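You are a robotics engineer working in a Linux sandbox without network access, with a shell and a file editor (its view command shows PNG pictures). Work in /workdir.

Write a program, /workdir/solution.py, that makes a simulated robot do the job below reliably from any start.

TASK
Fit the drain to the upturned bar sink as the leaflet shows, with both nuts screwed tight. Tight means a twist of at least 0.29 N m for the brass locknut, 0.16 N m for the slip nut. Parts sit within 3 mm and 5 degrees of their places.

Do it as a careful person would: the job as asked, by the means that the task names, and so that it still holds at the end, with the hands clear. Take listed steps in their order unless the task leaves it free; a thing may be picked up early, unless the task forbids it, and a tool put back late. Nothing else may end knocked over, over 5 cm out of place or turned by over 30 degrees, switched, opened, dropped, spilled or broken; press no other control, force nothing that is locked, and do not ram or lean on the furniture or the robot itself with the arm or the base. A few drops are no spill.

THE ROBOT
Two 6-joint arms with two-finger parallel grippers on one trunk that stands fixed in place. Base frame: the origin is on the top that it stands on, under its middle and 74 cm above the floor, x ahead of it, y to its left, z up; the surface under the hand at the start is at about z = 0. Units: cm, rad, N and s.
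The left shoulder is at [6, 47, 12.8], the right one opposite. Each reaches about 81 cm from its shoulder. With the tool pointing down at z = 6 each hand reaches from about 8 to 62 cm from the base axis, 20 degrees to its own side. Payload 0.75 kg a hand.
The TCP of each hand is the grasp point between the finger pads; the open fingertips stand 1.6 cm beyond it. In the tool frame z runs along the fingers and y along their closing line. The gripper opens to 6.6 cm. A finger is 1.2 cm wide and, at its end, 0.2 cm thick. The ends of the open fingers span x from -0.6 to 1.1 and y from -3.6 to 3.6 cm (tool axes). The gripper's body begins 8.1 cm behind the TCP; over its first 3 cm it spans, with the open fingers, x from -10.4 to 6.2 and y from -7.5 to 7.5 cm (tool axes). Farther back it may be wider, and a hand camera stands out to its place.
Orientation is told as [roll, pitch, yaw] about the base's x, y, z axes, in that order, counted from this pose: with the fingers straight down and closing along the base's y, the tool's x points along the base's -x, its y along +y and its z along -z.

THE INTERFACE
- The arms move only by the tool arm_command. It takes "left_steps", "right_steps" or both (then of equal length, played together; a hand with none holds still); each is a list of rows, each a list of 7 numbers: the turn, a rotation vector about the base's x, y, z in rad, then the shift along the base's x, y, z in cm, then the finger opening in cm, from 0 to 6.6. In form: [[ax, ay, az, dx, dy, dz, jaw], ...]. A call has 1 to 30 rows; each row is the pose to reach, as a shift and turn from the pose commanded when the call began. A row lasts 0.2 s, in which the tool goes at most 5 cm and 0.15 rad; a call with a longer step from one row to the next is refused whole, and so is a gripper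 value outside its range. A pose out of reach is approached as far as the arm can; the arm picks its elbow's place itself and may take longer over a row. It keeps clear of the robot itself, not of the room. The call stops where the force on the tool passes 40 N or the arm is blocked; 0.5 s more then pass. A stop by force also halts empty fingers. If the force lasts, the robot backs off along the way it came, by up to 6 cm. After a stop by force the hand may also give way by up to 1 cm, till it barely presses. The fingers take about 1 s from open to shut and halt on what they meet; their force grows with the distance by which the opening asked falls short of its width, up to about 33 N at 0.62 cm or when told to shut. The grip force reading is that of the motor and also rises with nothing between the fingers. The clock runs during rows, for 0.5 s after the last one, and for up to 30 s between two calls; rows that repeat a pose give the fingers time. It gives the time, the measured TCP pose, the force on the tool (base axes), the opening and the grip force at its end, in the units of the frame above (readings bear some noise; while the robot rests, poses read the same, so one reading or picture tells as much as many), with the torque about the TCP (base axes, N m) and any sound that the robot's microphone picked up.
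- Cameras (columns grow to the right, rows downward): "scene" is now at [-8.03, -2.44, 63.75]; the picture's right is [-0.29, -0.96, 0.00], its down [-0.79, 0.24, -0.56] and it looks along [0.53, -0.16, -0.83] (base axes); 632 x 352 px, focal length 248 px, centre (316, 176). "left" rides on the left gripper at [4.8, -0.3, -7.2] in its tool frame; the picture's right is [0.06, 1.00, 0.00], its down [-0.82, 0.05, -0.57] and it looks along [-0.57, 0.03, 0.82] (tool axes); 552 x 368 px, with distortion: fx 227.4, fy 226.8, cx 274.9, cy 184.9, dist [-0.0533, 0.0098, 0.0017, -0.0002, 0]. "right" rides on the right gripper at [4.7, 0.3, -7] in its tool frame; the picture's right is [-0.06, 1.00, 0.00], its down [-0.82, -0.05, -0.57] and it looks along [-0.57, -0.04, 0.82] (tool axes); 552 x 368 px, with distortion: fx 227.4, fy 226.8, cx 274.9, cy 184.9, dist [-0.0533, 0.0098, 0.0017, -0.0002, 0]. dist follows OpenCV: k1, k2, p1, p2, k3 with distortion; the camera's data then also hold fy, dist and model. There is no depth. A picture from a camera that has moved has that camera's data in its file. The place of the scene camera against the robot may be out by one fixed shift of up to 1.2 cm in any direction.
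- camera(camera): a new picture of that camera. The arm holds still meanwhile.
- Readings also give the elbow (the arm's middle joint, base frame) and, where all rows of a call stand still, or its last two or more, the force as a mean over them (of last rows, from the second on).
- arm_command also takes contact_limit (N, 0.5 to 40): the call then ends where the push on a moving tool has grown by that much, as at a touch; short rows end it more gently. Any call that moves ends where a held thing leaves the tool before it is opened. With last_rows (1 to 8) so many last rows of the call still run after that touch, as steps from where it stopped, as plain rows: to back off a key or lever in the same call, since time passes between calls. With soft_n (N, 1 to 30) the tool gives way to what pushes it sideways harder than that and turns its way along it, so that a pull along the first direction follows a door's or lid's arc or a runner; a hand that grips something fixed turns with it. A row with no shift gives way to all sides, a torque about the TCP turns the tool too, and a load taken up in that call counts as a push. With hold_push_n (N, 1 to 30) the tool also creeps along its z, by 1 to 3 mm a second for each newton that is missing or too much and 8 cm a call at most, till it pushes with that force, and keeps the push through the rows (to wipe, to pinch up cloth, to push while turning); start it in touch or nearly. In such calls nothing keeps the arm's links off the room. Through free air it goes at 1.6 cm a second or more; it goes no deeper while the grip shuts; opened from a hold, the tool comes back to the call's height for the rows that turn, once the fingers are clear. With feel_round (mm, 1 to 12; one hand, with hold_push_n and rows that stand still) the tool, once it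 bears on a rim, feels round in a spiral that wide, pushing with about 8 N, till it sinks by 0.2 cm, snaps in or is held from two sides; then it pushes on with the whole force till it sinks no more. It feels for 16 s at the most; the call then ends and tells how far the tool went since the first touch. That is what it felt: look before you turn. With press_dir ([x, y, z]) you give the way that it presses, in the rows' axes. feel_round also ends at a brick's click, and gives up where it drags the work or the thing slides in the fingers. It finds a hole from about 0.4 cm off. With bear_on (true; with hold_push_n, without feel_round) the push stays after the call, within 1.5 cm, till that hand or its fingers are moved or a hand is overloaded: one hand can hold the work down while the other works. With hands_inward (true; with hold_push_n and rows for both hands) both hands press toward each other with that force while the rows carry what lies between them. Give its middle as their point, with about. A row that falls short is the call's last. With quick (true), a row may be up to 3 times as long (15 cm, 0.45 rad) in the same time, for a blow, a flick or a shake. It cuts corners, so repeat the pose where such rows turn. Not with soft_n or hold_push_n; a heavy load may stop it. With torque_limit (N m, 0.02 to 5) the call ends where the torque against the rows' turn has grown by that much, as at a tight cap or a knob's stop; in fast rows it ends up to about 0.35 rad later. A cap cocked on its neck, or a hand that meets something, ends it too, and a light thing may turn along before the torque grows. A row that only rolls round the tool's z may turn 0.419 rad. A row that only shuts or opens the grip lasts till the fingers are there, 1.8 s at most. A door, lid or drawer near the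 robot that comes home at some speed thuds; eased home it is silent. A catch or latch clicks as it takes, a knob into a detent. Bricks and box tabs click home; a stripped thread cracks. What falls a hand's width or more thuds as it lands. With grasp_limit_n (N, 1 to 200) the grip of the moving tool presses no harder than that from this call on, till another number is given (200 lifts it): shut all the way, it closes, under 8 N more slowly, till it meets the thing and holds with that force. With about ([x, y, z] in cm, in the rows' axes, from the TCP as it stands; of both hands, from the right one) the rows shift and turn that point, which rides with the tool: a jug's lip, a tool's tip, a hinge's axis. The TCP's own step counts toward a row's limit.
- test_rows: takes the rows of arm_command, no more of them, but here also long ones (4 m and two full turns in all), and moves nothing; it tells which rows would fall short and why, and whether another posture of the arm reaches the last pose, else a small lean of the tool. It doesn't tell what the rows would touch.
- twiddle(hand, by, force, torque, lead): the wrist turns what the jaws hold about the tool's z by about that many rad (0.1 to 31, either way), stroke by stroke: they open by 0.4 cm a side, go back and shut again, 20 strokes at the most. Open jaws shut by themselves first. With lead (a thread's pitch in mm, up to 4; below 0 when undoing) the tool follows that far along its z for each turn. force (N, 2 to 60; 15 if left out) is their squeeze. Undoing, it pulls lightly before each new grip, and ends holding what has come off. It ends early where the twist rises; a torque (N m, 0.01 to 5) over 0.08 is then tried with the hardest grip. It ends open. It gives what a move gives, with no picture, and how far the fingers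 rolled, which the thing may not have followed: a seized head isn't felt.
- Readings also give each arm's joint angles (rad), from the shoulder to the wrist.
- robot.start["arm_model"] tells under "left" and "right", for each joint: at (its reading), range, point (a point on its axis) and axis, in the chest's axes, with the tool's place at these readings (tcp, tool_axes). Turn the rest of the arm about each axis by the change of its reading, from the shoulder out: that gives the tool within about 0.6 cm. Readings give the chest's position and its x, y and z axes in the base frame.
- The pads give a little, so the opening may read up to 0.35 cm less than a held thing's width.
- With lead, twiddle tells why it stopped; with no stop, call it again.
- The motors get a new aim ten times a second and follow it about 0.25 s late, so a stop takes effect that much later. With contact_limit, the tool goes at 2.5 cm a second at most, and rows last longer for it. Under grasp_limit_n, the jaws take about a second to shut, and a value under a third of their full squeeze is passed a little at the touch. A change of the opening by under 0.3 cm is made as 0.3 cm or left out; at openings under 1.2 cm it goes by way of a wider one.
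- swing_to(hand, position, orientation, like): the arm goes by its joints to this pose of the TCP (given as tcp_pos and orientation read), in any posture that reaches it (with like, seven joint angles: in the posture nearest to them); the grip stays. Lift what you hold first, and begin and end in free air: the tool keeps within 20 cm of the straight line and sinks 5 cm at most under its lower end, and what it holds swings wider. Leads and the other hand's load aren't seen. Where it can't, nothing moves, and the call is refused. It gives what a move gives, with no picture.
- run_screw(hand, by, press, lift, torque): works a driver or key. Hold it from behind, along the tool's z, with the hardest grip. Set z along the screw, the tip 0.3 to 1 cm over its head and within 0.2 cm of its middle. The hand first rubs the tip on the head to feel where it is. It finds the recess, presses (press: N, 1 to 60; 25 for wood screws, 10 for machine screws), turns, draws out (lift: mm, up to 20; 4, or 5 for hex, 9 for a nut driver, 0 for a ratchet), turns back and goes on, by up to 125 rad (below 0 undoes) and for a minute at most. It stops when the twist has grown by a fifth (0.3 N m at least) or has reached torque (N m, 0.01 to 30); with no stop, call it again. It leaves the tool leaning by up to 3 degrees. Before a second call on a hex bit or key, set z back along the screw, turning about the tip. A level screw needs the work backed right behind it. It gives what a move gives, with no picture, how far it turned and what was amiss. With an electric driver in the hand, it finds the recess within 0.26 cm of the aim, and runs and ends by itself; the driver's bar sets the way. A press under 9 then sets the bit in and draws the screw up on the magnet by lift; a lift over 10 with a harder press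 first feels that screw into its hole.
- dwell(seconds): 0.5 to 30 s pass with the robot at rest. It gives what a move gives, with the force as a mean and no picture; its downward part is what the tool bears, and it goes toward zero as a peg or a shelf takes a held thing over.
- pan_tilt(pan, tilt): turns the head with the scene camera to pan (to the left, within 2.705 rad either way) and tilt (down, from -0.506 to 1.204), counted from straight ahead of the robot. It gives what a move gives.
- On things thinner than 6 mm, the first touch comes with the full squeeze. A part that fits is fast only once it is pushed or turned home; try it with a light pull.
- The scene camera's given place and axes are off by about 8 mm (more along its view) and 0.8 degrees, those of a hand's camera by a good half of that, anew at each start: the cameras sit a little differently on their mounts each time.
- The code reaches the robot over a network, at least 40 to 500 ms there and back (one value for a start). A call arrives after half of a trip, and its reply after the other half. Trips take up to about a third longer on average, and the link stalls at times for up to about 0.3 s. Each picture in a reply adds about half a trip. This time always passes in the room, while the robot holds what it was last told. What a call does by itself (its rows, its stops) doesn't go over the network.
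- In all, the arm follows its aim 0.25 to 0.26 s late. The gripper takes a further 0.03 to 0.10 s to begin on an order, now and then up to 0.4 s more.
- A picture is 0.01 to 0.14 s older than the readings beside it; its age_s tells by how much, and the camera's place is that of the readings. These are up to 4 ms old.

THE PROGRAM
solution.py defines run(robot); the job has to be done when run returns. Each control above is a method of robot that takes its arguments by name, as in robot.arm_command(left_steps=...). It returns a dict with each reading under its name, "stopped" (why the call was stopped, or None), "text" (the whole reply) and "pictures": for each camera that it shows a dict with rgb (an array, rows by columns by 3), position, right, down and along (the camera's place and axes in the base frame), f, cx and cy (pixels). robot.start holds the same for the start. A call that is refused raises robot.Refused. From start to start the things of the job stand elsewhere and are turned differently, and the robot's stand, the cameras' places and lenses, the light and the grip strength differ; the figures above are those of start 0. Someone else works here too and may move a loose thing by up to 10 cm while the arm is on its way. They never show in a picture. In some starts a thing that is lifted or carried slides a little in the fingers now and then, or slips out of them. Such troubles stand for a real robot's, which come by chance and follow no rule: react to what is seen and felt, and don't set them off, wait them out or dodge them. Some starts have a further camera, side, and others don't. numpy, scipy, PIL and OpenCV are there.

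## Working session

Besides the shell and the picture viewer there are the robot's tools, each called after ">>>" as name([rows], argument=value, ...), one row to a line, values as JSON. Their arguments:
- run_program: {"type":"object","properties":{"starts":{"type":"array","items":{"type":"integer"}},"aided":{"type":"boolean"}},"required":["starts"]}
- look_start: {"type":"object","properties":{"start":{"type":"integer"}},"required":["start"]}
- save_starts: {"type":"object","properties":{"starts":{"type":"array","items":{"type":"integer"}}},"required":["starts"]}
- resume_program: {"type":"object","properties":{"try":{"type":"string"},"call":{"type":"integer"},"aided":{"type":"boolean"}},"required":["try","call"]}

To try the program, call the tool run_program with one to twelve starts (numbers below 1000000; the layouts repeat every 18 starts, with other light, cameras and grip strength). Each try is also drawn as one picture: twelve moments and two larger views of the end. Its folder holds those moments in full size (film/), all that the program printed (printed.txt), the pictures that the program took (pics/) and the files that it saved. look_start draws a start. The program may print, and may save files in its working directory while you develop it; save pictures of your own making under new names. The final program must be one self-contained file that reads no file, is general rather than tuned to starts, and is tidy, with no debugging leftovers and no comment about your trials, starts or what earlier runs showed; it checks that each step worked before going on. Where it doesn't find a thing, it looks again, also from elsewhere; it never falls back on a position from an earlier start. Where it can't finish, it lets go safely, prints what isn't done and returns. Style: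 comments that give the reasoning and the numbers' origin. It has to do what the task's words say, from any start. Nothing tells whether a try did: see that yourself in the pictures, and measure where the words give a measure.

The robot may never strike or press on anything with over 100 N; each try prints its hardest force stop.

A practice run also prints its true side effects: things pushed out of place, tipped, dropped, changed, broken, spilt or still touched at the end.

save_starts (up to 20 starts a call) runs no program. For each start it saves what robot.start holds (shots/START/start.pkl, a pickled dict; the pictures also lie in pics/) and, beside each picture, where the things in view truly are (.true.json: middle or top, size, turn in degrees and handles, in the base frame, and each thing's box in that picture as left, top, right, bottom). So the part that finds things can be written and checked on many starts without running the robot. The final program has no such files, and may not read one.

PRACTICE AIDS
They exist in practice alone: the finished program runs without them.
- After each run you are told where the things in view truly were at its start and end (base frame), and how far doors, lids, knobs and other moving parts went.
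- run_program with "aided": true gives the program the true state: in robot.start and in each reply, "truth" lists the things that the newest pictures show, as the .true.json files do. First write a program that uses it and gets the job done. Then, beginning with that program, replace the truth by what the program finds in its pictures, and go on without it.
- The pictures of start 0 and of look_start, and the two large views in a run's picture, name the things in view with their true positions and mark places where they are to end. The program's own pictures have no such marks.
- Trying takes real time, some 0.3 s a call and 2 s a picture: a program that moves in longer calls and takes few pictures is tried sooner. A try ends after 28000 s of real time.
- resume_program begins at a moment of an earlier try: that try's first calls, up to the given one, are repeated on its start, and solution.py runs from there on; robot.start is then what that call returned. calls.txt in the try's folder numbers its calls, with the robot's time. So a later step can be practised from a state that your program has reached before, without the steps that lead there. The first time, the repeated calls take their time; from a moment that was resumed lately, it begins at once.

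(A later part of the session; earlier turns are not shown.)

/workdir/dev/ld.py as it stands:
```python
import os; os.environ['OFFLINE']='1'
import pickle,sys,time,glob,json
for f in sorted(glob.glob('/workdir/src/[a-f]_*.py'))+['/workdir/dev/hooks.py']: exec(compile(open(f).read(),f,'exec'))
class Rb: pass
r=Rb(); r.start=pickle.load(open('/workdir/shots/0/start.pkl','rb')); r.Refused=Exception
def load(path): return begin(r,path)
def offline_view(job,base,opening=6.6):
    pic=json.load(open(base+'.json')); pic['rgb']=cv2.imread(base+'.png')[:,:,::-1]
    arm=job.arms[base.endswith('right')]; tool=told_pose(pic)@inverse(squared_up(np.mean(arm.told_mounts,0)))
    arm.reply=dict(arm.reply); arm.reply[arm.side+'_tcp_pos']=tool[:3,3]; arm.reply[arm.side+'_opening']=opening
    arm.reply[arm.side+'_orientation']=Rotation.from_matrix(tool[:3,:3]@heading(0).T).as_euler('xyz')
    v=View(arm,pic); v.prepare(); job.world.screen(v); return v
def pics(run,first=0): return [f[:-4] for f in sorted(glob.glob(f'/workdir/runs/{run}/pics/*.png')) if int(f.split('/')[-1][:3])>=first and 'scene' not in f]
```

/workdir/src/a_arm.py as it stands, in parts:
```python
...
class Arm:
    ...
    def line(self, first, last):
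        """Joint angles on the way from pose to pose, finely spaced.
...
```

```bash
cd /workdir; sed -n '/DROP tailpiece/,/FAILED tailpiece/p' runs/022_start92/log.txt | cut -c1-260 | head -50; echo; sed -n '/c191.*DROP tailpiece/,/FAILED tailpiece/p' runs/022_start103/log.txt | cut -c1-260 | head -30; ls runs/022_start92/pics | sed -n 60,100p | tr '\n' ' '; python3 - <<'E'
import json
for s in (0,):
    d=json.load(open(f'/workdir/shots/{s}/pics/000_scene.true.json'))
    for t in (d if isinstance(d,list) else d['things']): print(t)
E
```

```text
  [c94 393s] DROP tailpiece 11 from [32. -5. 27.] true ([63.3, -12.7, 4.0], 0) seen (array([ 63.1, -12.4,   4. ]), 0) sink [22.  0. 20.]
  [c94 393s] CHECKPOINT d1
  [c94 393s] plan tailpiece [ 63.124 -12.374  -0.   ] right 0.75 0.5 0.524 5.2 False
  [c98 403s] STOPPED arm_command stopped in row 4 (right hand): the force on the tool passed its limit at 59 N (the readings are from after the stop); the commanded pose is now the measured one t: 192.1 | left_tcp_pos: [31.31, 42.92, 34.17] | left_orientation:
  [c99 404s] STOPPED arm_command stopped in row 4 (right hand): the force on the tool passed its limit at 49 N (the readings are from after the stop); the commanded pose is now the measured one t: 193.4 | left_tcp_pos: [31.31, 42.92, 34.17] | left_orientation:
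  [c99 404s] miss [-2.703 -1.273  5.369]
  [c100 406s] MISHAP the fingers did not get down to the tailpiece
  [c100 406s] plan tailpiece [ 63.164 -12.377  -0.   ] right 0.756 0.5 0.698 5.2 False
  [c103 413s] aim right [  -2.238   68.719 -178.463    2.605   79.291  -15.565] [  2.873  17.238 -13.945   0.31    3.754   1.169] [-1.314 -0.628  1.646 -0.277 -1.599  2.   ]
  [c113 429s] STOPPED arm_command stopped in row 3 (right hand): the force on the tool passed its limit at 46 N (the readings are from after the stop); the commanded pose is now the measured one t: 213.4 | left_tcp_pos: [31.31, 42.91, 34.14] | left_orientation
  [c114 430s] STOPPED arm_command stopped in row 3 (right hand): the force on the tool passed its limit at 46 N (the readings are from after the stop); the commanded pose is now the measured one t: 214.5 | left_tcp_pos: [31.31, 42.91, 34.14] | left_orientation
  [c114 430s] miss [-2.44  -1.918  5.729]
  [c115 432s] MISHAP the fingers did not get down to the tailpiece
  [c115 433s] plan tailpiece [ 63.172 -12.381  -0.001] right 0.756 0.5 0.698 5.2 False
  [c118 438s] aim right [ -1.187  21.534 -85.684   0.495  33.951   2.913] [ 7.245 11.988 -5.386 -0.87   0.069  5.083] [  0.      3.785 -10.115   1.112   1.416   1.081]
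  [c125 450s] STOPPED arm_command stopped in row 3 (right hand): the force on the tool passed its limit at 60 N (the readings are from after the stop); the commanded pose is now the measured one t: 231.6 | left_tcp_pos: [31.32, 42.9, 34.14] | left_orientation:
  [c126 451s] STOPPED arm_command stopped in row 4 (right hand): the force on the tool passed its limit at 45 N (the readings are from after the stop); the commanded pose is now the measured one t: 232.9 | left_tcp_pos: [31.32, 42.9, 34.14] | left_orientation:
  [c126 451s] miss [-2.391 -1.814  5.789]
  [c127 452s] MISHAP the fingers did not get down to the tailpiece
  [c127 453s] plan tailpiece [ 63.173 -12.383  -0.001] right 0.764 0.5 0.349 5.2 False
  [c130 457s] aim right [  0.328  13.468 -66.723  -2.001  20.907   2.62 ] [ 3.198  8.341  0.999  0.764 -3.508  3.973] [-0.273  0.997 -0.937 -0.112 -0.436 -0.898]
  [c140 470s] STOPPED arm_command stopped in row 6 (right hand): the force on the tool passed its limit at 56 N (the readings are from after the stop); the commanded pose is now the measured one t: 254.4 | left_tcp_pos: [31.32, 42.9, 34.14] | left_orientation:
  [c141 472s] STOPPED arm_command stopped in row 4 (right hand): the force on the tool passed its limit at 50 N (the readings are from after the stop); the commanded pose is now the measured one t: 255.7 | left_tcp_pos: [31.32, 42.9, 34.14] | left_orientation:
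  [c141 472s] miss [-2.714 -0.061  4.634]
  [c142 474s] MISHAP the fingers did not get down to the tailpiece
  [c142 475s] plan tailpiece [ 63.18  -12.379  -0.001] right 0.764 0.5 0.349 5.2 False
  [c145 480s] aim right [  -3.169   36.699 -114.823    0.034   49.485  -22.649] [  3.461  23.11  -23.075   6.396  10.711   1.19 ] [ 0.    -0.633  3.822  0.    -0.45  -0.467]
  [c152 490s] STOPPED arm_command stopped in row 5 (right hand): the force on the tool passed its limit at 48 N (the readings are from after the stop); the commanded pose is now the measured one t: 273.7 | left_tcp_pos: [31.32, 42.9, 34.14] | left_orientation:
  [c153 491s] STOPPED arm_command stopped in row 4 (right hand): the force on the tool passed its limit at 49 N (the readings are from after the stop); the commanded pose is now the measured one t: 275.2 | left_tcp_pos: [31.32, 42.9, 34.14] | left_orientation:
  [c153 491s] miss [-2.812 -0.252  4.867]
  [c154 493s] MISHAP the fingers did not get down to the tailpiece
  [c154 493s] plan tailpiece [ 63.18  -12.379  -0.001] right 0.82 0.5 0.873 5.2 False
  [c157 500s] aim right [   1.112   35.756 -108.375    2.74    40.268   -1.381] [  5.132  20.363 -22.5     2.144  10.451   4.059] [-1.78   0.122  1.015  0.    -0.969 -0.973]
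  [c162 511s] STOPPED arm_command stopped in row 2 (right hand): the force on the tool passed its limit at 40 N (the readings are from after the stop); the commanded pose is now the measured one t: 291.6 | left_tcp_pos: [31.32, 42.9, 34.14] | left_orientation:
  [c163 513s] STOPPED arm_command stopped in row 3 (right hand): the force on the tool passed its limit at 43 N (the readings are from after the stop); the commanded pose is now the measured one t: 292.7 | left_tcp_pos: [31.31, 42.9, 34.14] | left_orientation:
  [c164 515s] STOPPED arm_command stopped in row 3 (right hand): the force on the tool passed its limit at 52 N (the readings are from after the stop); the commanded pose is now the measured one t: 294.1 | left_tcp_pos: [31.32, 42.9, 34.14] | left_orientation:
  [c164 515s] miss [-2.499 -2.41   5.967]
  [c165 517s] MISHAP the fingers did not get down to the tailpiece
  [c165 517s] plan tailpiece [ 63.179 -12.381  -0.001] right 0.819 0.5 0.873 5.2 False
  [c168 524s] aim right [  3.867  14.154 -71.092  -8.364  23.096   8.282] [ 4.837 12.    -2.855  0.287 -3.409  5.097] [-0.634  4.642 -4.589  0.     0.    -0.188]
  [c171 533s] STOPPED arm_command stopped in row 9 (right hand): the force on the tool passed its limit at 40 N (the readings are from after the stop); the commanded pose is now the measured one t: 307.6 | left_tcp_pos: [31.32, 42.9, 34.14] | left_orientation:
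  [c172 535s] STOPPED arm_command stopped in row 3 (right hand): the force on the tool passed its limit at 40 N (the readings are from after the stop); the commanded pose is now the measured one t: 309.1 | left_tcp_pos: [31.32, 42.9, 34.14] | left_orientation:
  [c172 535s] miss [-0.234 -0.359  0.628]
  [c173 537s] MISHAP the fingers did not get down to the tailpiece
  [c173 537s] FAILED tailpiece Trouble('the fingers did not get down to the tailpiece, and 7 goes have not helped')

  [c191 738s] DROP tailpiece 10 from [33. -8. 27.] true ([42.2, -53.5, 2.0], 91) seen (array([ 41.9, -53.1,   2.4]), 85) sink [22.  5. 20.]
  [c191 738s] CHECKPOINT d3
  [c191 738s] plan tailpiece [ 43.229 -56.798   2.042] right 0.336 1.2 -0.0 5.2 True
  [c193 746s] ends [(np.float64(0.8522727272727273), array([-0.327,  0.941,  0.083])), (np.float64(1.0), array([ 0.323, -0.946, -0.008]))]
  [c193 746s] MISHAP the tailpiece lies the other way round
  [c193 746s] plan tailpiece [ 40.956 -49.58    2.141] right 6.799 1.2 -0.0 5.2 True
  [c195 759s] STOPPED arm_command stopped in row 9 (right hand): the force on the tool passed its limit at 40 N (the readings are from after the stop); the commanded pose is now the measured one t: 438.0 | left_tcp_pos: [31.77, 43.14, 34.7] | left_orientation:
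  [c195 759s] MISHAP the right arm was stopped on its way
  [c195 759s] plan tailpiece [ 40.956 -49.58    2.141] right 6.799 1.2 -0.0 5.2 True
  [c198 766s] aim right [  1.876  -6.047 -26.651   0.81    5.602   3.939] [  3.486  13.498 -12.709  -0.362   4.569   3.925] [-2.332  1.814  0.102  0.107  1.717 -0.616]
  [c199 768s] STOPPED arm_command stopped in row 7 (right hand): the force on the tool passed its limit at 40 N (the readings are from after the stop); the commanded pose is now the measured one t: 446.0 | left_tcp_pos: [31.76, 43.12, 34.68] | left_orientation
  [c199 768s] MISHAP the right arm was stopped on its way
  [c199 769s] plan tailpiece [ 40.956 -49.58    2.141] right 7.037 1.1 0.175 5.2 True
  [c202 776s] aim right [  4.541 -13.716 -20.13   -0.638   2.642   7.553] [  5.413  13.728 -12.841   2.012   5.606   8.564] [0. 0. 0. 0. 0. 0.]
  [c203 778s] STOPPED arm_command stopped in row 6 (right hand): the force on the tool passed its limit at 40 N (the readings are from after the stop); the commanded pose is now the measured one t: 453.6 | left_tcp_pos: [31.78, 43.11, 34.67] | left_orientation
  [c203 778s] MISHAP the right arm was stopped on its way
  [c203 778s] plan tailpiece [ 40.956 -49.58    2.141] right 7.037 1.1 0.175 5.2 True
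  [c206 784s] aim right [  3.347 -11.935 -18.1     2.249   1.827   3.083] [ 4.463 10.403 -8.665  1.507  2.835  6.191] [0. 0. 0. 0. 0. 0.]
  [c207 787s] STOPPED arm_command stopped in row 6 (right hand): the arm was blocked (hand on something outside); the commanded pose is now the measured one t: 460.8 | left_tcp_pos: [31.78, 43.12, 34.66] | left_orientation: [0.009, -0.127, 0.038] | left_contac
  [c207 787s] MISHAP the right arm was stopped on its way
  [c207 787s] plan tailpiece [ 40.956 -49.58    2.141] right 7.826 1.1 -0.0 5.2 True
  [c210 792s] aim right [  3.844  -7.5   -55.334  -0.569  35.831  24.401] [  3.99   12.605 -11.636   0.218   2.157   4.872] [0. 0. 0. 0. 0. 0.]
  [c211 794s] STOPPED arm_command stopped in row 7 (right hand): the force on the tool passed its limit at 40 N (the readings are from after the stop); the commanded pose is now the measured one t: 468.0 | left_tcp_pos: [31.79, 43.1, 34.66] | left_orientation:
  [c211 794s] MISHAP the right arm was stopped on its way
  [c211 795s] plan tailpiece [ 40.956 -49.58    2.141] right 7.826 1.1 -0.0 5.2 True
  [c214 802s] aim right [ -1.824 -23.481  -3.217   3.633  -1.42    1.942] [ 3.226 13.269 -9.739  0.326  4.321  6.053] [0. 0. 0. 0. 0. 0.]
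  [c215 804s] STOPPED arm_command stopped in row 6 (right hand): the force on the tool passed its limit at 40 N (the readings are from after the stop); the commanded pose is now the measured one t: 475.3 | left_tcp_pos: [31.79, 43.11, 34.66] | left_orientation
  [c215 804s] MISHAP the right arm was stopped on its way
  [c215 804s] FAILED tailpiece Trouble('the right arm was stopped on its way, and 7 goes have not helped')
078_left.png 080_left.json 080_left.png 084_right.json 084_right.png 100_right.json 100_right.png 106_right.json 106_right.png 110_left.json 110_left.png 114_right.json 114_right.png 115_scene.json 115_scene.png 117_right.json 117_right.png 128_right.json 128_right.png 144_right.json 144_right.png 158_right.json 158_right.png 174_right.json 174_right.png 188_right.json 188_right.png 200_right.json 200_right.png 210_left.json 210_left.png 220_left.json 220_left.png 226_left.json 226_left.png 227_scene.json 227_scene.png 230_left.json 230_left.png 242_left.json 242_left.png {'name': 'rubber gasket', 'centre': [27.0, 22.5, 1.8], 'size': [11.2, 11.2, 0.4], 'yaw': -90.0, 'tilt': 0, 'foot_top_z': [1.6, 2.0], 'box': [165, 202, 210, 243]}
{'name': 'friction ring', 'centre': [42.0, 22.5, 1.7], 'size': [11.2, 11.2, 0.2], 'yaw': -90.0, 'tilt': 0, 'foot_top_z': [1.6, 1.8], 'box': [166, 161, 206, 193]}
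{'name': 'pressure cup', 'centre': [43.6, -35.3, 2.6], 'size': [11.0, 11.0, 5.2], 'yaw': -83.0, 'tilt': 0, 'foot_top_z': [0.0, 5.2], 'box': [347, 114, 379, 144]}
{'name': 'sealing washer', 'centre': [17.9, -35.7, 0.8], 'size': [4.1, 4.1, 1.6], 'yaw': 71.0, 'tilt': 0, 'foot_top_z': [0.0, 1.7], 'box': [394, 185, 409, 198]}
{'name': 'flanged tailpiece', 'centre': [38.9, -48.8, 4.0], 'size': [4.1, 4.1, 8.0], 'yaw': 68.0, 'tilt': 0, 'foot_top_z': [0.0, 8.0], 'box': [399, 110, 418, 136]}
{'name': 'brass locknut', 'centre': [30.1, -33.8, 0.6], 'size': [6.1, 5.9, 1.1], 'yaw': -110.0, 'tilt': 0, 'foot_top_z': [0.0, 1.1], 'box': [366, 153, 387, 170]}
{'name': 'slip nut', 'centre': [34.8, 33.9, 0.8], 'size': [5.6, 5.6, 1.6], 'yaw': -61.0, 'tilt': 0, 'foot_top_z': [0.0, 1.6], 'box': [134, 200, 158, 221]}
```

View /workdir/runs/022_start92/film.png

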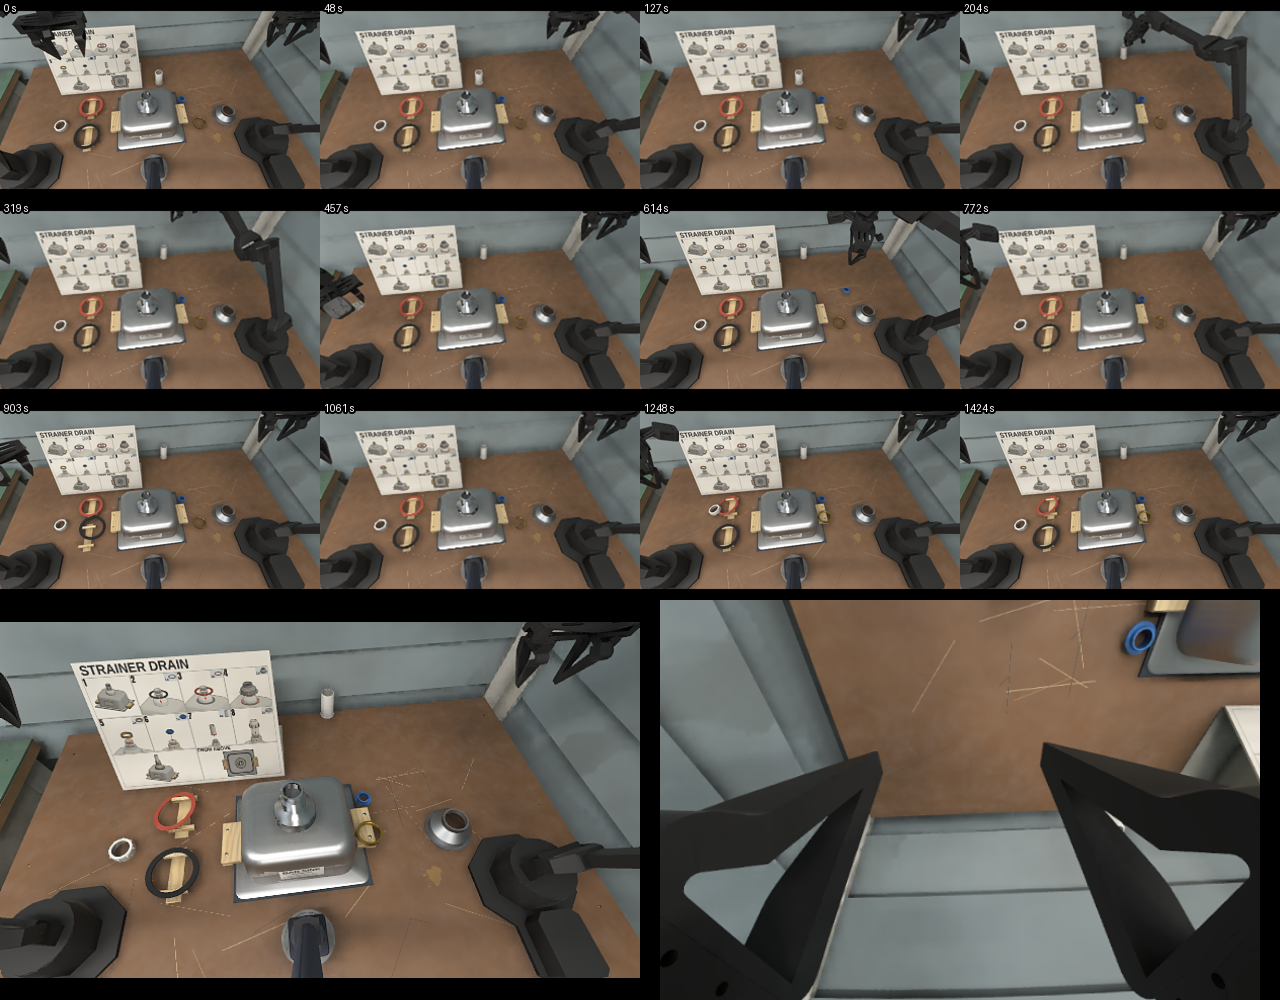

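```bash
cd /workdir; awk '/c2[5-9][0-9] |c30[0-9] |c310 /' runs/022_start95/log.txt | cut -c1-250 | head -40; echo; awk '/c4[1-8][0-9] /' runs/022_start98/log.txt | cut -c1-250 | head -40; ls runs/022_start95/dbg_2[6-9]* runs/022_start95/dbg_30* runs/022_start98/dbg_4[1-8]*
```

```text
      truth c252 pressure cup [42.1, -44.0, 2.6] 0
  [c252 1066s] spot pressure cup [(0.56, False, array([ 42.105, -43.877,   0.   ]), array([0., 0., 1.])), (0.08, False, array([ 36.214, -15.365,   0.   ]), array([0., 0., 1.])), (0.07, True, array([ 43.018, -43.866,   1.051]), array([-0.192, -0.02 , 
  [c252 1066s] MISHAP the pressure cup is not where it was
  [c252 1066s] plan pressure cup [ 42.119 -43.881  -0.   ] right 0.12 0.0 1.571 6.6 False
      truth c253 pressure cup [38.2, -45.5, 2.6] 0
  [c254 1087s] spot pressure cup [(0.57, False, array([ 38.05 , -45.437,  -0.   ]), array([0., 0., 1.])), (0.1, True, array([ 39.017, -45.925,   1.209]), array([-0.198,  0.1  ,  0.975])), (0.09, True, array([ 37.649, -45.242,   1.086]), array([ 0.173
  [c254 1088s] MISHAP the pressure cup is not where it was
  [c254 1088s] plan pressure cup [ 38.048 -45.431  -0.002] right 0.13 0.1 1.571 6.6 False
  [c260 1108s] grip pressure cup [ 0.022 -0.048  0.013] [0.012 0.042 0.012] 5.53 19.1
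      truth c261 pressure cup [37.9, -45.5, 6.7] 1
  [c262 1114s] held [-0.014  0.021 -0.     0.01   0.001] 0.986
      truth c263 pressure cup [42.7, -31.1, 2.6] 0
      truth c263 flanged tailpiece [50.2, -29.7, 4.0] 0
  [c267 1136s] spot pressure cup [(0.12, False, array([-1.676,  0.818,  0.   ]), array([0., 0., 1.])), (0.12, False, array([-0.33 ,  0.163,  0.   ]), array([0., 0., 1.])), (0.11, False, array([ 0.171, -0.594,  0.   ]), array([0., 0., 1.])), (0.11, Fa
  [c269 1143s] spot pressure cup [(0.09, False, array([57.03 ,  9.955,  0.   ]), array([0., 0., 1.])), (0.06, False, array([ 69.693, -16.418,  -0.   ]), array([0., 0., 1.])), (0.05, False, array([ 69.658, -16.249,   0.   ]), array([0., 0., 1.])), (0.
  [c271 1154s] spot pressure cup [(0.15, False, array([-1.872,  2.332,  0.   ]), array([0., 0., 1.])), (0.14, False, array([-2.391,  3.382, -0.   ]), array([0., 0., 1.])), (0.12, False, array([-1.299,  1.937,  0.   ]), array([0., 0., 1.])), (0.1, Tru
  [c274 1171s] spot pressure cup [(0.07, False, array([35.422, -3.044,  0.   ]), array([0., 0., 1.])), (0.04, False, array([49.949, 13.626,  0.   ]), array([0., 0., 1.])), (0.04, True, array([49.39 , 13.677,  2.028]), array([ 0.038, -0.367,  0.929]))
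  [c277 1182s] spot pressure cup [(0.03, False, array([ 70.91 , -62.825,   0.   ]), array([0., 0., 1.])), (0.03, False, array([ 66.224, -35.335,   0.   ]), array([0., 0., 1.])), (0.03, False, array([ 69.783, -42.338,   0.   ]), array([0., 0., 1.])), 
  [c279 1190s] spot pressure cup [(0.1, False, array([57.005, 10.925,  0.   ]), array([0., 0., 1.])), (0.07, False, array([57.339,  8.85 ,  0.   ]), array([0., 0., 1.])), (0.03, False, array([62.649, 12.045,  0.   ]), array([0., 0., 1.])), (0.03, Fal
  [c281 1200s] spot pressure cup [(0.17, False, array([-0.136, -0.688,  0.   ]), array([0., 0., 1.])), (0.14, False, array([ 0.654, -1.623,  0.   ]), array([0., 0., 1.])), (0.12, True, array([-0.273, -0.088,  1.764]), array([ 0.222, -0.24 ,  0.945]))
  [c283 1209s] spot pressure cup [(0.1, False, array([57.372, 14.878, -0.   ]), array([0., 0., 1.])), (0.05, False, array([54.046, 11.366,  0.   ]), array([0., 0., 1.])), (0.05, False, array([55.673, 13.736,  0.   ]), array([0., 0., 1.])), (0.04, Fal
  [c285 1220s] spot pressure cup [(0.05, True, array([ 13.286, -47.082,   1.506]), array([-0.205, -0.184,  0.961])), (0.03, False, array([ 67.05 , -41.274,   0.   ]), array([0., 0., 1.])), (0.03, False, array([ 66.61 , -42.878,   0.   ]), array([0., 
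  [c288 1233s] spot pressure cup [(0.12, False, array([-1.588,  1.541,  0.   ]), array([0., 0., 1.])), (0.07, True, array([-0.011,  0.394,  1.64 ]), array([-0.1  , -0.282,  0.954])), (0.07, False, array([-3.253,  2.632,  0.   ]), array([0., 0., 1.]))
  [c290 1243s] spot pressure cup [(0.07, False, array([49.499, 14.883,  0.   ]), array([0., 0., 1.])), (0.06, False, array([50.146, 14.421,  0.   ]), array([0., 0., 1.])), (0.06, False, array([50.246, 14.81 ,  0.   ]), array([0., 0., 1.])), (0.05, Fa
  [c293 1259s] spot pressure cup [(0.02, False, array([49.476, 12.596,  0.   ]), array([0., 0., 1.])), (0.01, False, array([ 70.085, -10.242,   0.   ]), array([0., 0., 1.])), (0.01, False, array([ 70.108, -27.544,   0.   ]), array([0., 0., 1.])), (0.
  [c295 1268s] spot pressure cup [(0.08, True, array([ 0.64 , -0.066,  1.883]), array([0.098, 0.33 , 0.939])), (0.06, False, array([-1.771, -1.734,  0.   ]), array([0., 0., 1.])), (0.06, False, array([-0.012,  0.623,  0.   ]), array([0., 0., 1.])), (
  [c297 1281s] spot pressure cup [(0.07, False, array([-2.735, -1.353,  0.   ]), array([0., 0., 1.])), (0.05, False, array([20.02,  4.02, -0.  ]), array([0., 0., 1.])), (0.03, False, array([-6.226, -4.62 ,  0.   ]), array([0., 0., 1.])), (0.03, False
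  [c299 1292s] spot pressure cup [(0.1, False, array([50.466, 47.911,  0.   ]), array([0., 0., 1.])), (0.08, False, array([50.632, 48.448,  0.   ]), array([0., 0., 1.])), (0.05, False, array([50.889, 48.051,  0.   ]), array([0., 0., 1.])), (0.04, Fal
  [c301 1425s] spot pressure cup [(0.09, False, array([ 0.226, -0.209,  0.   ]), array([0., 0., 1.])), (0.09, True, array([-0.15 , -0.22 ,  2.322]), array([0.211, 0.369, 0.905])), (0.07, False, array([-5.734, -6.556,  0.   ]), array([0., 0., 1.])), (
  [c303 1439s] spot pressure cup [(0.03, False, array([50.349, 48.207, -0.   ]), array([0., 0., 1.])), (0.03, False, array([49.866, 48.446, -0.   ]), array([0., 0., 1.])), (0.02, True, array([45.836, 19.632,  1.599]), array([ 0.137, -0.263,  0.955]))
  [c305 1452s] spot pressure cup [(0.09, False, array([0.518, 1.574, 0.   ]), array([0., 0., 1.])), (0.09, False, array([0.42 , 1.415, 0.   ]), array([0., 0., 1.])), (0.08, True, array([0.038, 0.772, 2.198]), array([0.384, 0.11 , 0.917])), (0.05, Fal
  [c307 1470s] spot pressure cup [(0.04, False, array([50.984, 47.678,  0.   ]), array([0., 0., 1.])), (0.03, False, array([65.831, 64.581,  0.   ]), array([0., 0., 1.])), (0.03, False, array([52.308, 47.544,  0.   ]), array([0., 0., 1.])), (0.03, Fa
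  [c309 1485s] spot pressure cup [(0.03, False, array([50.986, 43.897,  0.   ]), array([0., 0., 1.])), (0.02, False, array([50.746, 36.326,  0.   ]), array([0., 0., 1.])), (0.02, False, array([50.747, 35.392,  0.   ]), array([0., 0., 1.])), (0.01, Fa
  [c310 1490s] DROP pressure cup 13 from [ 40. -28.  23.] true ([42.7, -31.1, 2.6], 0) seen None sink [27. -5. 20.]
  [c310 1490s] CHECKPOINT d6
  [c310 1490s] FAILED pressure cup Trouble('the pressure cup is nowhere to be seen')
  [c310 1495s] plan friction ring [36.676 22.547  1.637] left 1.478 0.3 -0.0 2.6 False

  [c411 1870s] grip pressure cup [0.045 0.01  0.057] [-0.005 -0.061 -0.023] 5.62 19.2
      truth c412 pressure cup [38.9, -33.9, 6.3] 1
  [c413 1877s] held [-0.032  0.028 -0.018  0.002  0.001] 0.917
      truth c414 pressure cup [43.9, -21.3, 2.7] 0
  [c418 1905s] spot pressure cup [(0.61, False, array([ 44.25 , -20.802,   0.   ]), array([0., 0., 1.])), (0.37, False, array([ 44.246, -20.804,   0.   ]), array([0., 0., 1.])), (0.36, False, array([ 44.247, -20.8  ,   0.   ]), array([0., 0., 1.])), 
  [c419 1916s] DROP pressure cup 16 from [ 41. -19.  23.] true ([44.1, -21.3, 2.6], 0) seen (array([ 44.2, -20.8,   2.6]), 0) sink [27.  0. 20.]
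  [c419 1916s] CHECKPOINT d12
  [c419 1916s] plan pressure cup [ 44.248 -20.778  -0.001] right 0.271 0.3 0.698 6.6 False
  [c432 1945s] grip pressure cup [0.043 0.056 0.118] [-0.075  0.024  0.082] 5.62 18.2
      truth c433 pressure cup [43.8, -21.5, 6.0] 0
  [c434 1951s] held [-0.007  0.018  0.06  -0.002 -0.019] 0.924
  [c434 1951s] RETAKEN pressure cup
      truth c435 pressure cup [39.3, -33.6, 7.9] 1
      truth c436 pressure cup [39.4, -33.6, 6.6] 1
      truth c437 pressure cup [39.2, -33.5, 2.6] 0
  [c443 1989s] spot pressure cup [(0.02, False, array([ 67.549, -30.937,   0.   ]), array([0., 0., 1.])), (0.01, False, array([ 25.942, -67.853,   0.   ]), array([0., 0., 1.])), (0.01, False, array([ 25.483, -68.105,   0.   ]), array([0., 0., 1.])), 
  [c445 2000s] spot pressure cup [(0.02, False, array([ 70.041, -15.806,   0.   ]), array([0., 0., 1.])), (0.01, False, array([ 73.297, -15.028,   0.   ]), array([0., 0., 1.])), (0.01, False, array([ 66.676, -17.04 ,   0.   ]), array([0., 0., 1.]))]
  [c447 2013s] spot pressure cup [(0.02, False, array([ 67.076, -35.767,   0.   ]), array([0., 0., 1.])), (0.02, False, array([ 42.631, -69.552,   0.   ]), array([0., 0., 1.])), (0.02, False, array([ 71.927, -26.534,   0.   ]), array([0., 0., 1.])), 
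  [c449 2037s] spot pressure cup [(0.17, False, array([ 0.481, -0.545,  0.   ]), array([0., 0., 1.])), (0.11, True, array([ 0.056, -1.036,  1.469]), array([ 0.258, -0.077,  0.963])), (0.1, True, array([0.079, 0.125, 2.206]), array([ 0.264, -0.304,  0
  [c451 2056s] spot pressure cup [(0.15, False, array([ 0.358, -0.387,  0.   ]), array([0., 0., 1.])), (0.12, False, array([ 1.752, -2.668,  0.   ]), array([0., 0., 1.])), (0.12, True, array([ 0.337, -1.439,  1.968]), array([ 0.348, -0.082,  0.934]))
  [c453 2072s] spot pressure cup [(0.12, False, array([ 0.206, -0.17 ,  0.   ]), array([0., 0., 1.])), (0.1, False, array([-1.985,  2.753,  0.   ]), array([0., 0., 1.])), (0.09, False, array([0.355, 0.688, 0.   ]), array([0., 0., 1.])), (0.07, False,
  [c455 2092s] spot pressure cup [(0.03, False, array([ -5.568, -67.923,   0.   ]), array([0., 0., 1.])), (0.02, False, array([ 52.698, -67.922,   0.   ]), array([0., 0., 1.])), (0.02, False, array([ 52.619, -67.942,   0.   ]), array([0., 0., 1.])), 
  [c458 2109s] spot pressure cup [(0.05, False, array([ 70.446, -28.115,   0.   ]), array([0., 0., 1.])), (0.04, False, array([ 67.166, -27.435,   0.   ]), array([0., 0., 1.])), (0.03, False, array([56.832, 14.097,  0.   ]), array([0., 0., 1.])), (0.
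  [c461 2126s] spot pressure cup [(0.04, False, array([62.386,  0.05 ,  0.   ]), array([0., 0., 1.])), (0.01, False, array([64.303, 35.54 ,  0.   ]), array([0., 0., 1.])), (0.01, False, array([ 67.745, -26.119,   0.   ]), array([0., 0., 1.])), (0.01,
  [c463 2142s] spot pressure cup [(0.13, False, array([-1.325,  1.663,  0.   ]), array([0., 0., 1.])), (0.09, True, array([ 0.216, -0.845,  2.036]), array([0.238, 0.289, 0.927])), (0.08, True, array([0.104, 0.541, 1.572]), array([-0.062, -0.285,  0.9
  [c465 2157s] spot pressure cup [(0.08, False, array([56.405, 23.452, -0.   ]), array([0., 0., 1.])), (0.04, False, array([56.517, 23.769,  0.   ]), array([0., 0., 1.])), (0.04, False, array([ 69.593, -13.861,   0.   ]), array([0., 0., 1.])), (0.03,
  [c468 2177s] spot pressure cup [(0.05, False, array([35.608,  1.4  , -0.   ]), array([0., 0., 1.])), (0.05, False, array([35.805, -0.116,  0.   ]), array([0., 0., 1.])), (0.03, False, array([71.542,  6.814,  0.   ]), array([0., 0., 1.])), (0.03, Fa
  [c470 2189s] spot pressure cup [(0.11, True, array([0.472, 0.696, 1.455]), array([-0.189, -0.185,  0.964])), (0.09, True, array([ 0.311, -0.349,  1.44 ]), array([-0.262, -0.031,  0.965])), (0.08, False, array([ 0.142, -1.291,  0.   ]), array([0., 0
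  [c472 2202s] spot pressure cup [(0.08, True, array([ 0.263, -0.184,  1.643]), array([-0.136,  0.266,  0.954])), (0.06, False, array([ 4.731, 41.926,  0.   ]), array([0., 0., 1.])), (0.06, True, array([-0.046, -0.318,  1.617]), array([-0.009,  0.294
  [c474 2215s] spot pressure cup [(0.05, False, array([56.892, 26.02 ,  0.   ]), array([0., 0., 1.])), (0.03, False, array([54.52 , 24.943, -0.   ]), array([0., 0., 1.])), (0.02, False, array([53.33 , 27.389,  0.   ]), array([0., 0., 1.])), (0.01, Fa
  [c476 2233s] spot pressure cup [(0.19, False, array([-4.045, -5.085,  0.   ]), array([0., 0., 1.])), (0.13, False, array([ 0.415, -0.058,  0.   ]), array([0., 0., 1.])), (0.12, False, array([-5.174, -5.623,  0.   ]), array([0., 0., 1.])), (0.1, Fal
  [c478 2250s] spot pressure cup [(0.05, False, array([56.189, 36.345,  0.   ]), array([0., 0., 1.])), (0.05, False, array([56.286, 36.082,  0.   ]), array([0., 0., 1.])), (0.04, False, array([56.279, 35.876, -0.   ]), array([0., 0., 1.])), (0.03, Fa
  [c480 2264s] spot pressure cup [(0.15, False, array([ 0.157, -0.22 ,  0.   ]), array([0., 0., 1.])), (0.1, False, array([-2.22, -1.4 ,  0.  ]), array([0., 0., 1.])), (0.1, True, array([-0.096,  0.756,  1.318]), array([0.209, 0.121, 0.97 ])), (0.09,
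  [c482 2277s] spot pressure cup [(0.06, False, array([56.632, 35.699,  0.   ]), array([0., 0., 1.])), (0.05, False, array([56.087, 29.822,  0.   ]), array([0., 0., 1.])), (0.05, True, array([35.199,  1.497,  2.046]), array([0.175, 0.329, 0.928])), (
  [c484 2288s] spot pressure cup [(0.07, True, array([55.342, 34.941,  1.709]), array([0.041, 0.308, 0.951])), (0.07, False, array([56.492, 35.866,  0.   ]), array([0., 0., 1.])), (0.05, False, array([55.811, 34.185,  0.   ]), array([0., 0., 1.])), (
  [c484 2288s] FAILED pressure cup Trouble('the pressure cup is nowhere to be seen')
runs/022_start95/dbg_262.jpg
runs/022_start95/dbg_267.jpg
runs/022_start95/dbg_269.jpg
runs/022_start95/dbg_271.jpg
runs/022_start95/dbg_274.jpg
runs/022_start95/dbg_277.jpg
runs/022_start95/dbg_279.jpg
runs/022_start95/dbg_281.jpg
runs/022_start95/dbg_283.jpg
runs/022_start95/dbg_285.jpg
runs/022_start95/dbg_288.jpg
runs/022_start95/dbg_290.jpg
runs/022_start95/dbg_293.jpg
runs/022_start95/dbg_295.jpg
runs/022_start95/dbg_297.jpg
runs/022_start95/dbg_299.jpg
runs/022_start95/dbg_301.jpg
runs/022_start95/dbg_303.jpg
runs/022_start95/dbg_305.jpg
runs/022_start95/dbg_307.jpg
runs/022_start95/dbg_309.jpg
runs/022_start98/dbg_413.jpg
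runs/022_start98/dbg_418.jpg
runs/022_start98/dbg_434.jpg
runs/022_start98/dbg_443.jpg
runs/022_start98/dbg_445.jpg
runs/022_start98/dbg_447.jpg
runs/022_start98/dbg_449.jpg
runs/022_start98/dbg_451.jpg
runs/022_start98/dbg_453.jpg
runs/022_start98/dbg_455.jpg
runs/022_start98/dbg_458.jpg
runs/022_start98/dbg_461.jpg
runs/022_start98/dbg_463.jpg
runs/022_start98/dbg_465.jpg
runs/022_start98/dbg_468.jpg
runs/022_start98/dbg_470.jpg
runs/022_start98/dbg_472.jpg
runs/022_start98/dbg_474.jpg
runs/022_start98/dbg_476.jpg
runs/022_start98/dbg_478.jpg
runs/022_start98/dbg_480.jpg
runs/022_start98/dbg_482.jpg
runs/022_start98/dbg_484.jpg
```

```bash
cd /workdir; ls shots | tr '\n' ' '; cat > dev/t38.py <<'E'
import pickle,numpy as np,cv2,glob,json
tiles=[]
S={0:32.5,11:32.5,1:22.5,2:22.5,3:32.5,4:27.5,5:27.5,12:27.5,17:27.5,6:27.5,8:27.5,9:27.5,14:27.5,7:27.5,10:32.5,16:32.5,13:22.5,15:32.5}
for s in range(18):
    p=pickle.load(open(f'/workdir/shots/{s}/start.pkl','rb'))['pictures']['scene']
    xs=np.arange(95,-15,-0.5); ys=np.arange(95,-95,-0.5)
    P=np.stack([*np.meshgrid(xs,ys,indexing='ij'),np.zeros((len(xs),len(ys)))],-1)-p['position']
    d=np.maximum(P@p['along'],1e-3); u=(P@p['right'])/d*p['f']+p['cx']; v=(P@p['down'])/d*p['f']+p['cy']
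    im=cv2.remap(np.ascontiguousarray(p['rgb'][:,:,::-1]),u.astype('f4'),v.astype('f4'),cv2.INTER_LINEAR)
    r=int((95-S[s]-40)*2); cv2.line(im,(0,r),(380,r),(0,255,0),1)
    for y in (-64,64): cv2.line(im,(int((95-y)*2),0),(int((95-y)*2),220),(0,255,0),1)
    cv2.putText(im,str(s),(5,15),0,.5,(0,0,255),1); tiles.append(im)
tiles+= [0*tiles[0]]*2
cv2.imwrite('/workdir/tmp/tables.png',np.vstack([np.hstack(tiles[i:i+4]) for i in range(0,20,4)]))
E
python3 dev/t38.py
```

```text
0 1 10 11 12 13 14 15 16 17 2 3 4 47 5 56 6 7 8 9 
```

View /workdir/tmp/tables.png

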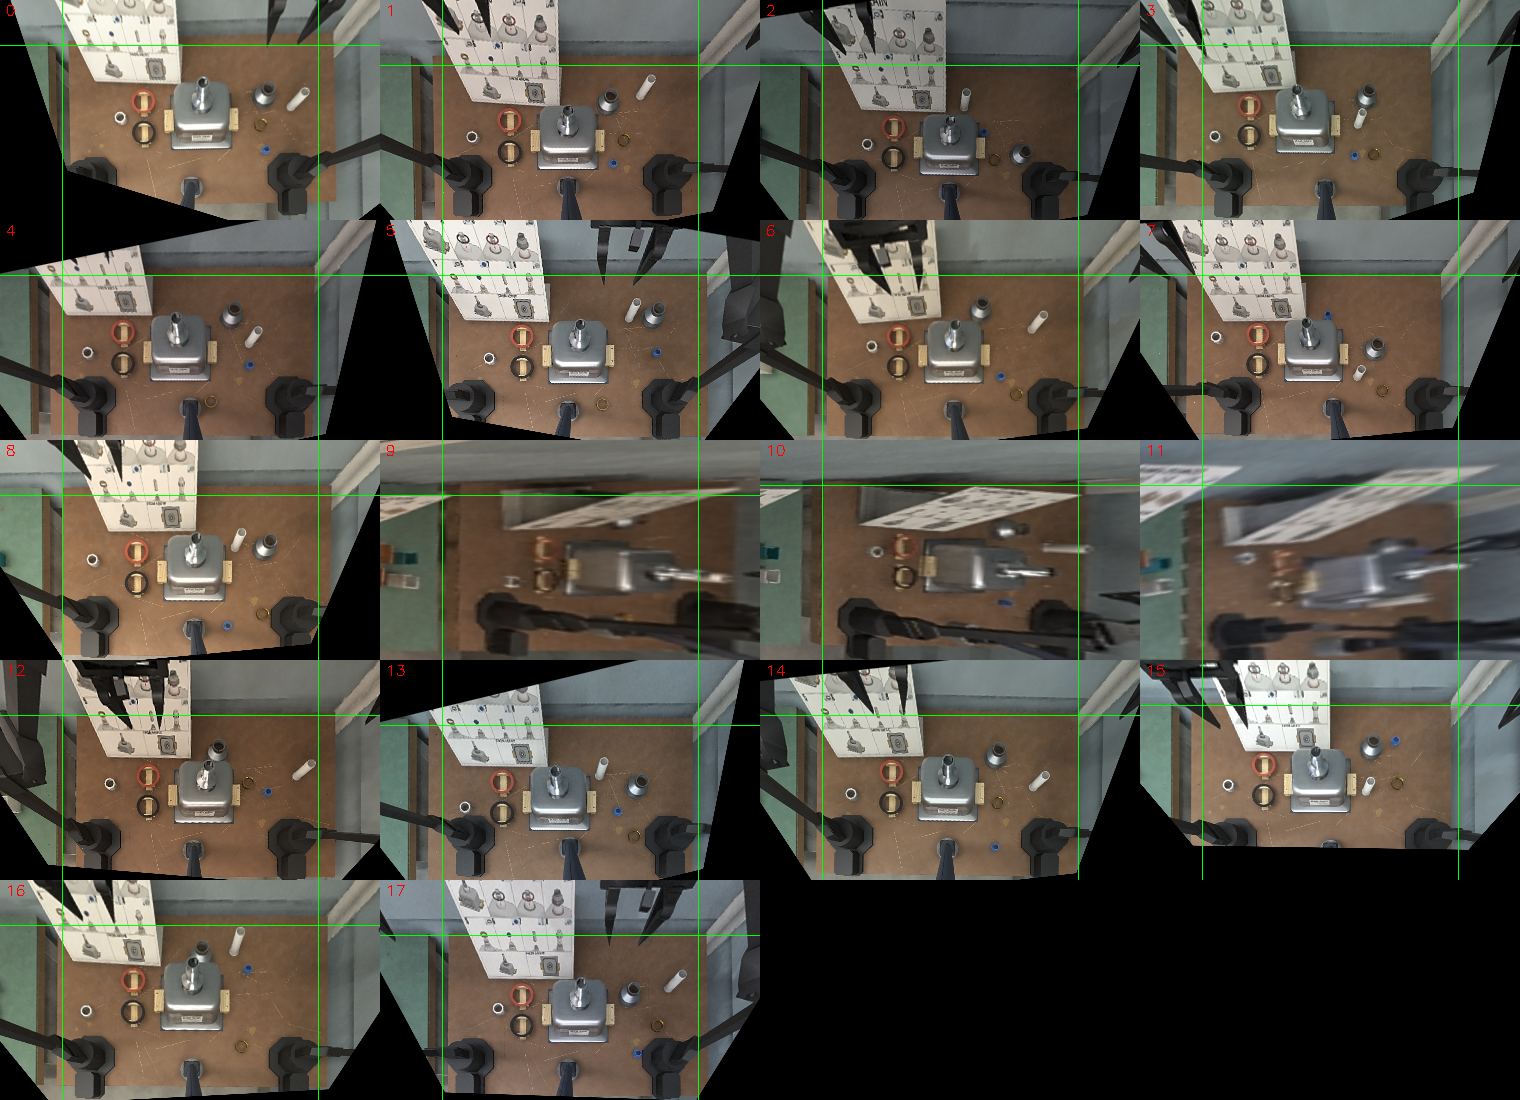

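```bash
cd /workdir; cp -r src tmp/src_ctx_b; grep -h " plan " runs/021_*/log.txt runs/020_*/log.txt 2>/dev/null | sed 's/.*plan //; s/\[.*\]//' | awk '{n=NF; print $1,$2,$(n-4),$(n-3),$n}' | sort -k3 -n -r | awk '{print}' | sort -t' ' -k1,1 | awk '{k=$1; c[k]++; v=$(NF-2); if(v>m[k])m[k]=v; s[k]+=v} END{for(k in c)print k,c[k],s[k]/c[k],m[k]}'; cat dev/t33.py; cat dev/t27.py
```

```text
tailpiece 20 1.5728 11.86
sealing 12 1.09275 8.002
locknut 13 0.607385 2.844
friction 15 1.40987 1.623
slip 9 0.780111 1.251
rubber 17 1.24388 1.567
pressure 15 0.6254 1.545
# grasp plans for parts at awkward places
import sys; ARGS=sys.argv[1:]; __name__='m'
exec(open('/workdir/dev/t16.py').read())
rng=np.random.default_rng(int(ARGS[0]))
def setup(s):
    T=dict(L[s]); S=T[GASKET]+[5.4,-27.5,18.36]
    return T,S,OWN_BLOCKS+sink_blocks(S,0)+rack_blocks(T[GASKET],0)+rack_blocks(T[RING],0)+[block(S,20,2.4),block(S,16,5.6)]
def show(s,task,P,T,S,fix):
    later=[t.shape for t in TASKS[TASKS.index(task)+1:]]
    blocks=fix+[block(p,p[2]+sh.top,sh.radius) for sh,p in T.items() if sh in later]
    gap=distance(np.array([P+Z*0.05]),blocks)[0]-task.shape.radius
    gap=distance(P+Z*0.05+revolve((task.shape.radius,0),YAWS),blocks).min()
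    if gap<0.1 or gap>float(ARGS[2]): return False
    t0=time.time(); pl=plan_grasps(arms,task,Mark(task.shape,P,(1,1,1)),S,blocks)
    if not pl: print(s,task.shape.name,P[:2].round(1),(P-S)[:2].round(1),'gap %.1f NONE'%gap,flush=True); return True
    c,arm,held,yaw=pl[0][:4]; G=tool_for(held,P,yaw)
    print(s,task.shape.name,P[:2].round(1),(P-S)[:2].round(1),'gap %.1f'%gap,arm.side,'cost %.1f lean %.1f room %.2f'%(c,np.arcsin(inverse(held)[0,2]),elbow_room(arm,G,hand_points(task.opening),blocks)),pl[0][4:],'%.0fs'%(time.time()-t0),flush=True); return True
T,S,fix=setup(2); show(2,TASKS[4],T[WASHER],T,S,fix)
n=0
while n<int(ARGS[1]):
    s=rng.integers(18); T,S,fix=setup(s); task=TASKS[rng.integers(2,7)]
    if task.shape not in T: continue
    a=rng.uniform(0,6.28); P=T[task.shape]+rng.uniform(4,10)*np.array([np.cos(a),np.sin(a),0])
    n+=show(s,task,P,T,S,fix)
# offline survey on recorded pictures
exec(open('/workdir/dev/ld.py').read())
N={'rubber gasket':GASKET,'friction ring':RING,'pressure cup':CUP,'brass locknut':LOCKNUT,'sealing washer':WASHER,'flanged tailpiece':TAILPIECE,'slip nut':SLIP_NUT}
def layout(s):
    T={}
    for f in glob.glob(f'/workdir/shots/{s%18}/pics/*.true.json'):
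        for t in json.load(open(f))['things']:
            if t['name'] in N: T[N[t['name']]]=np.r_[t['centre'][:2],N[t['name']].rest]
    return T
def survey_job(run):
    s=int(run.split('start')[1])
    if os.path.exists(f'runs/{run}/ck_0.pkl'):
        job=load(run+'/ck_0.pkl'); old={sh:m.place for sh,m in job.world.things.items()}
        for a in job.arms: a.error[:18]=0; a.error[18:]=job.world.start[a][18:]; a.table_tone=(0.25,0.25,4.6)
        job.world.marks=[]; job.world.views=[]; job.fixtures=[]; job.world.adjust()
        views=[offline_view(job,b) for b in pics(run,1)[:20]]
    else:
        r.start=pickle.load(open(f'/workdir/shots/{s}/start.pkl','rb')); job=load(None); old={}
        views=[offline_view(job,b) for b in pics(run,1)[:20]]
        job.world.seat_camera(views[:10]); job.world.seat_camera(views[10:])
    job.world.views=views
    old.update(layout(s))
    return job,views,old
if __name__=='__main__':
  for run in sys.argv[1:]:
    job,views,truth=survey_job(run); t0=time.time(); print(run)
    for sh in PARTS:
        found=[(v,s,(v.camera@s.frame)[:3,3]) for v in views for s in v.search(sh,spots(sh),pose(place=Z*sh.rest))]
        def score(p): return sum({v:s.merit**2 for v,s,at in sorted(found,key=lambda e:e[1].merit) if length((at-p)[:2])<5 and s.merit>0.07}.values())
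        if sh not in truth: truth[sh]=max((at for _,_,at in found),key=score)
        others=sorted([(round(score(at),2),at.round(0).tolist(),round(float(s.merit),2)) for _,s,at in found if length((at-truth[sh])[:2])>8],reverse=True)[:1]
        print('   %-14s true %.2f'%(sh.name,score(truth[sh])),[(float(a),b,c) for a,b,c in others],[round(float(s.merit),2) for _,s,at in found if length((at-truth[sh])[:2])<5 and s.merit>0.07])
    print('   %.0f s'%(time.time()-t0))
```

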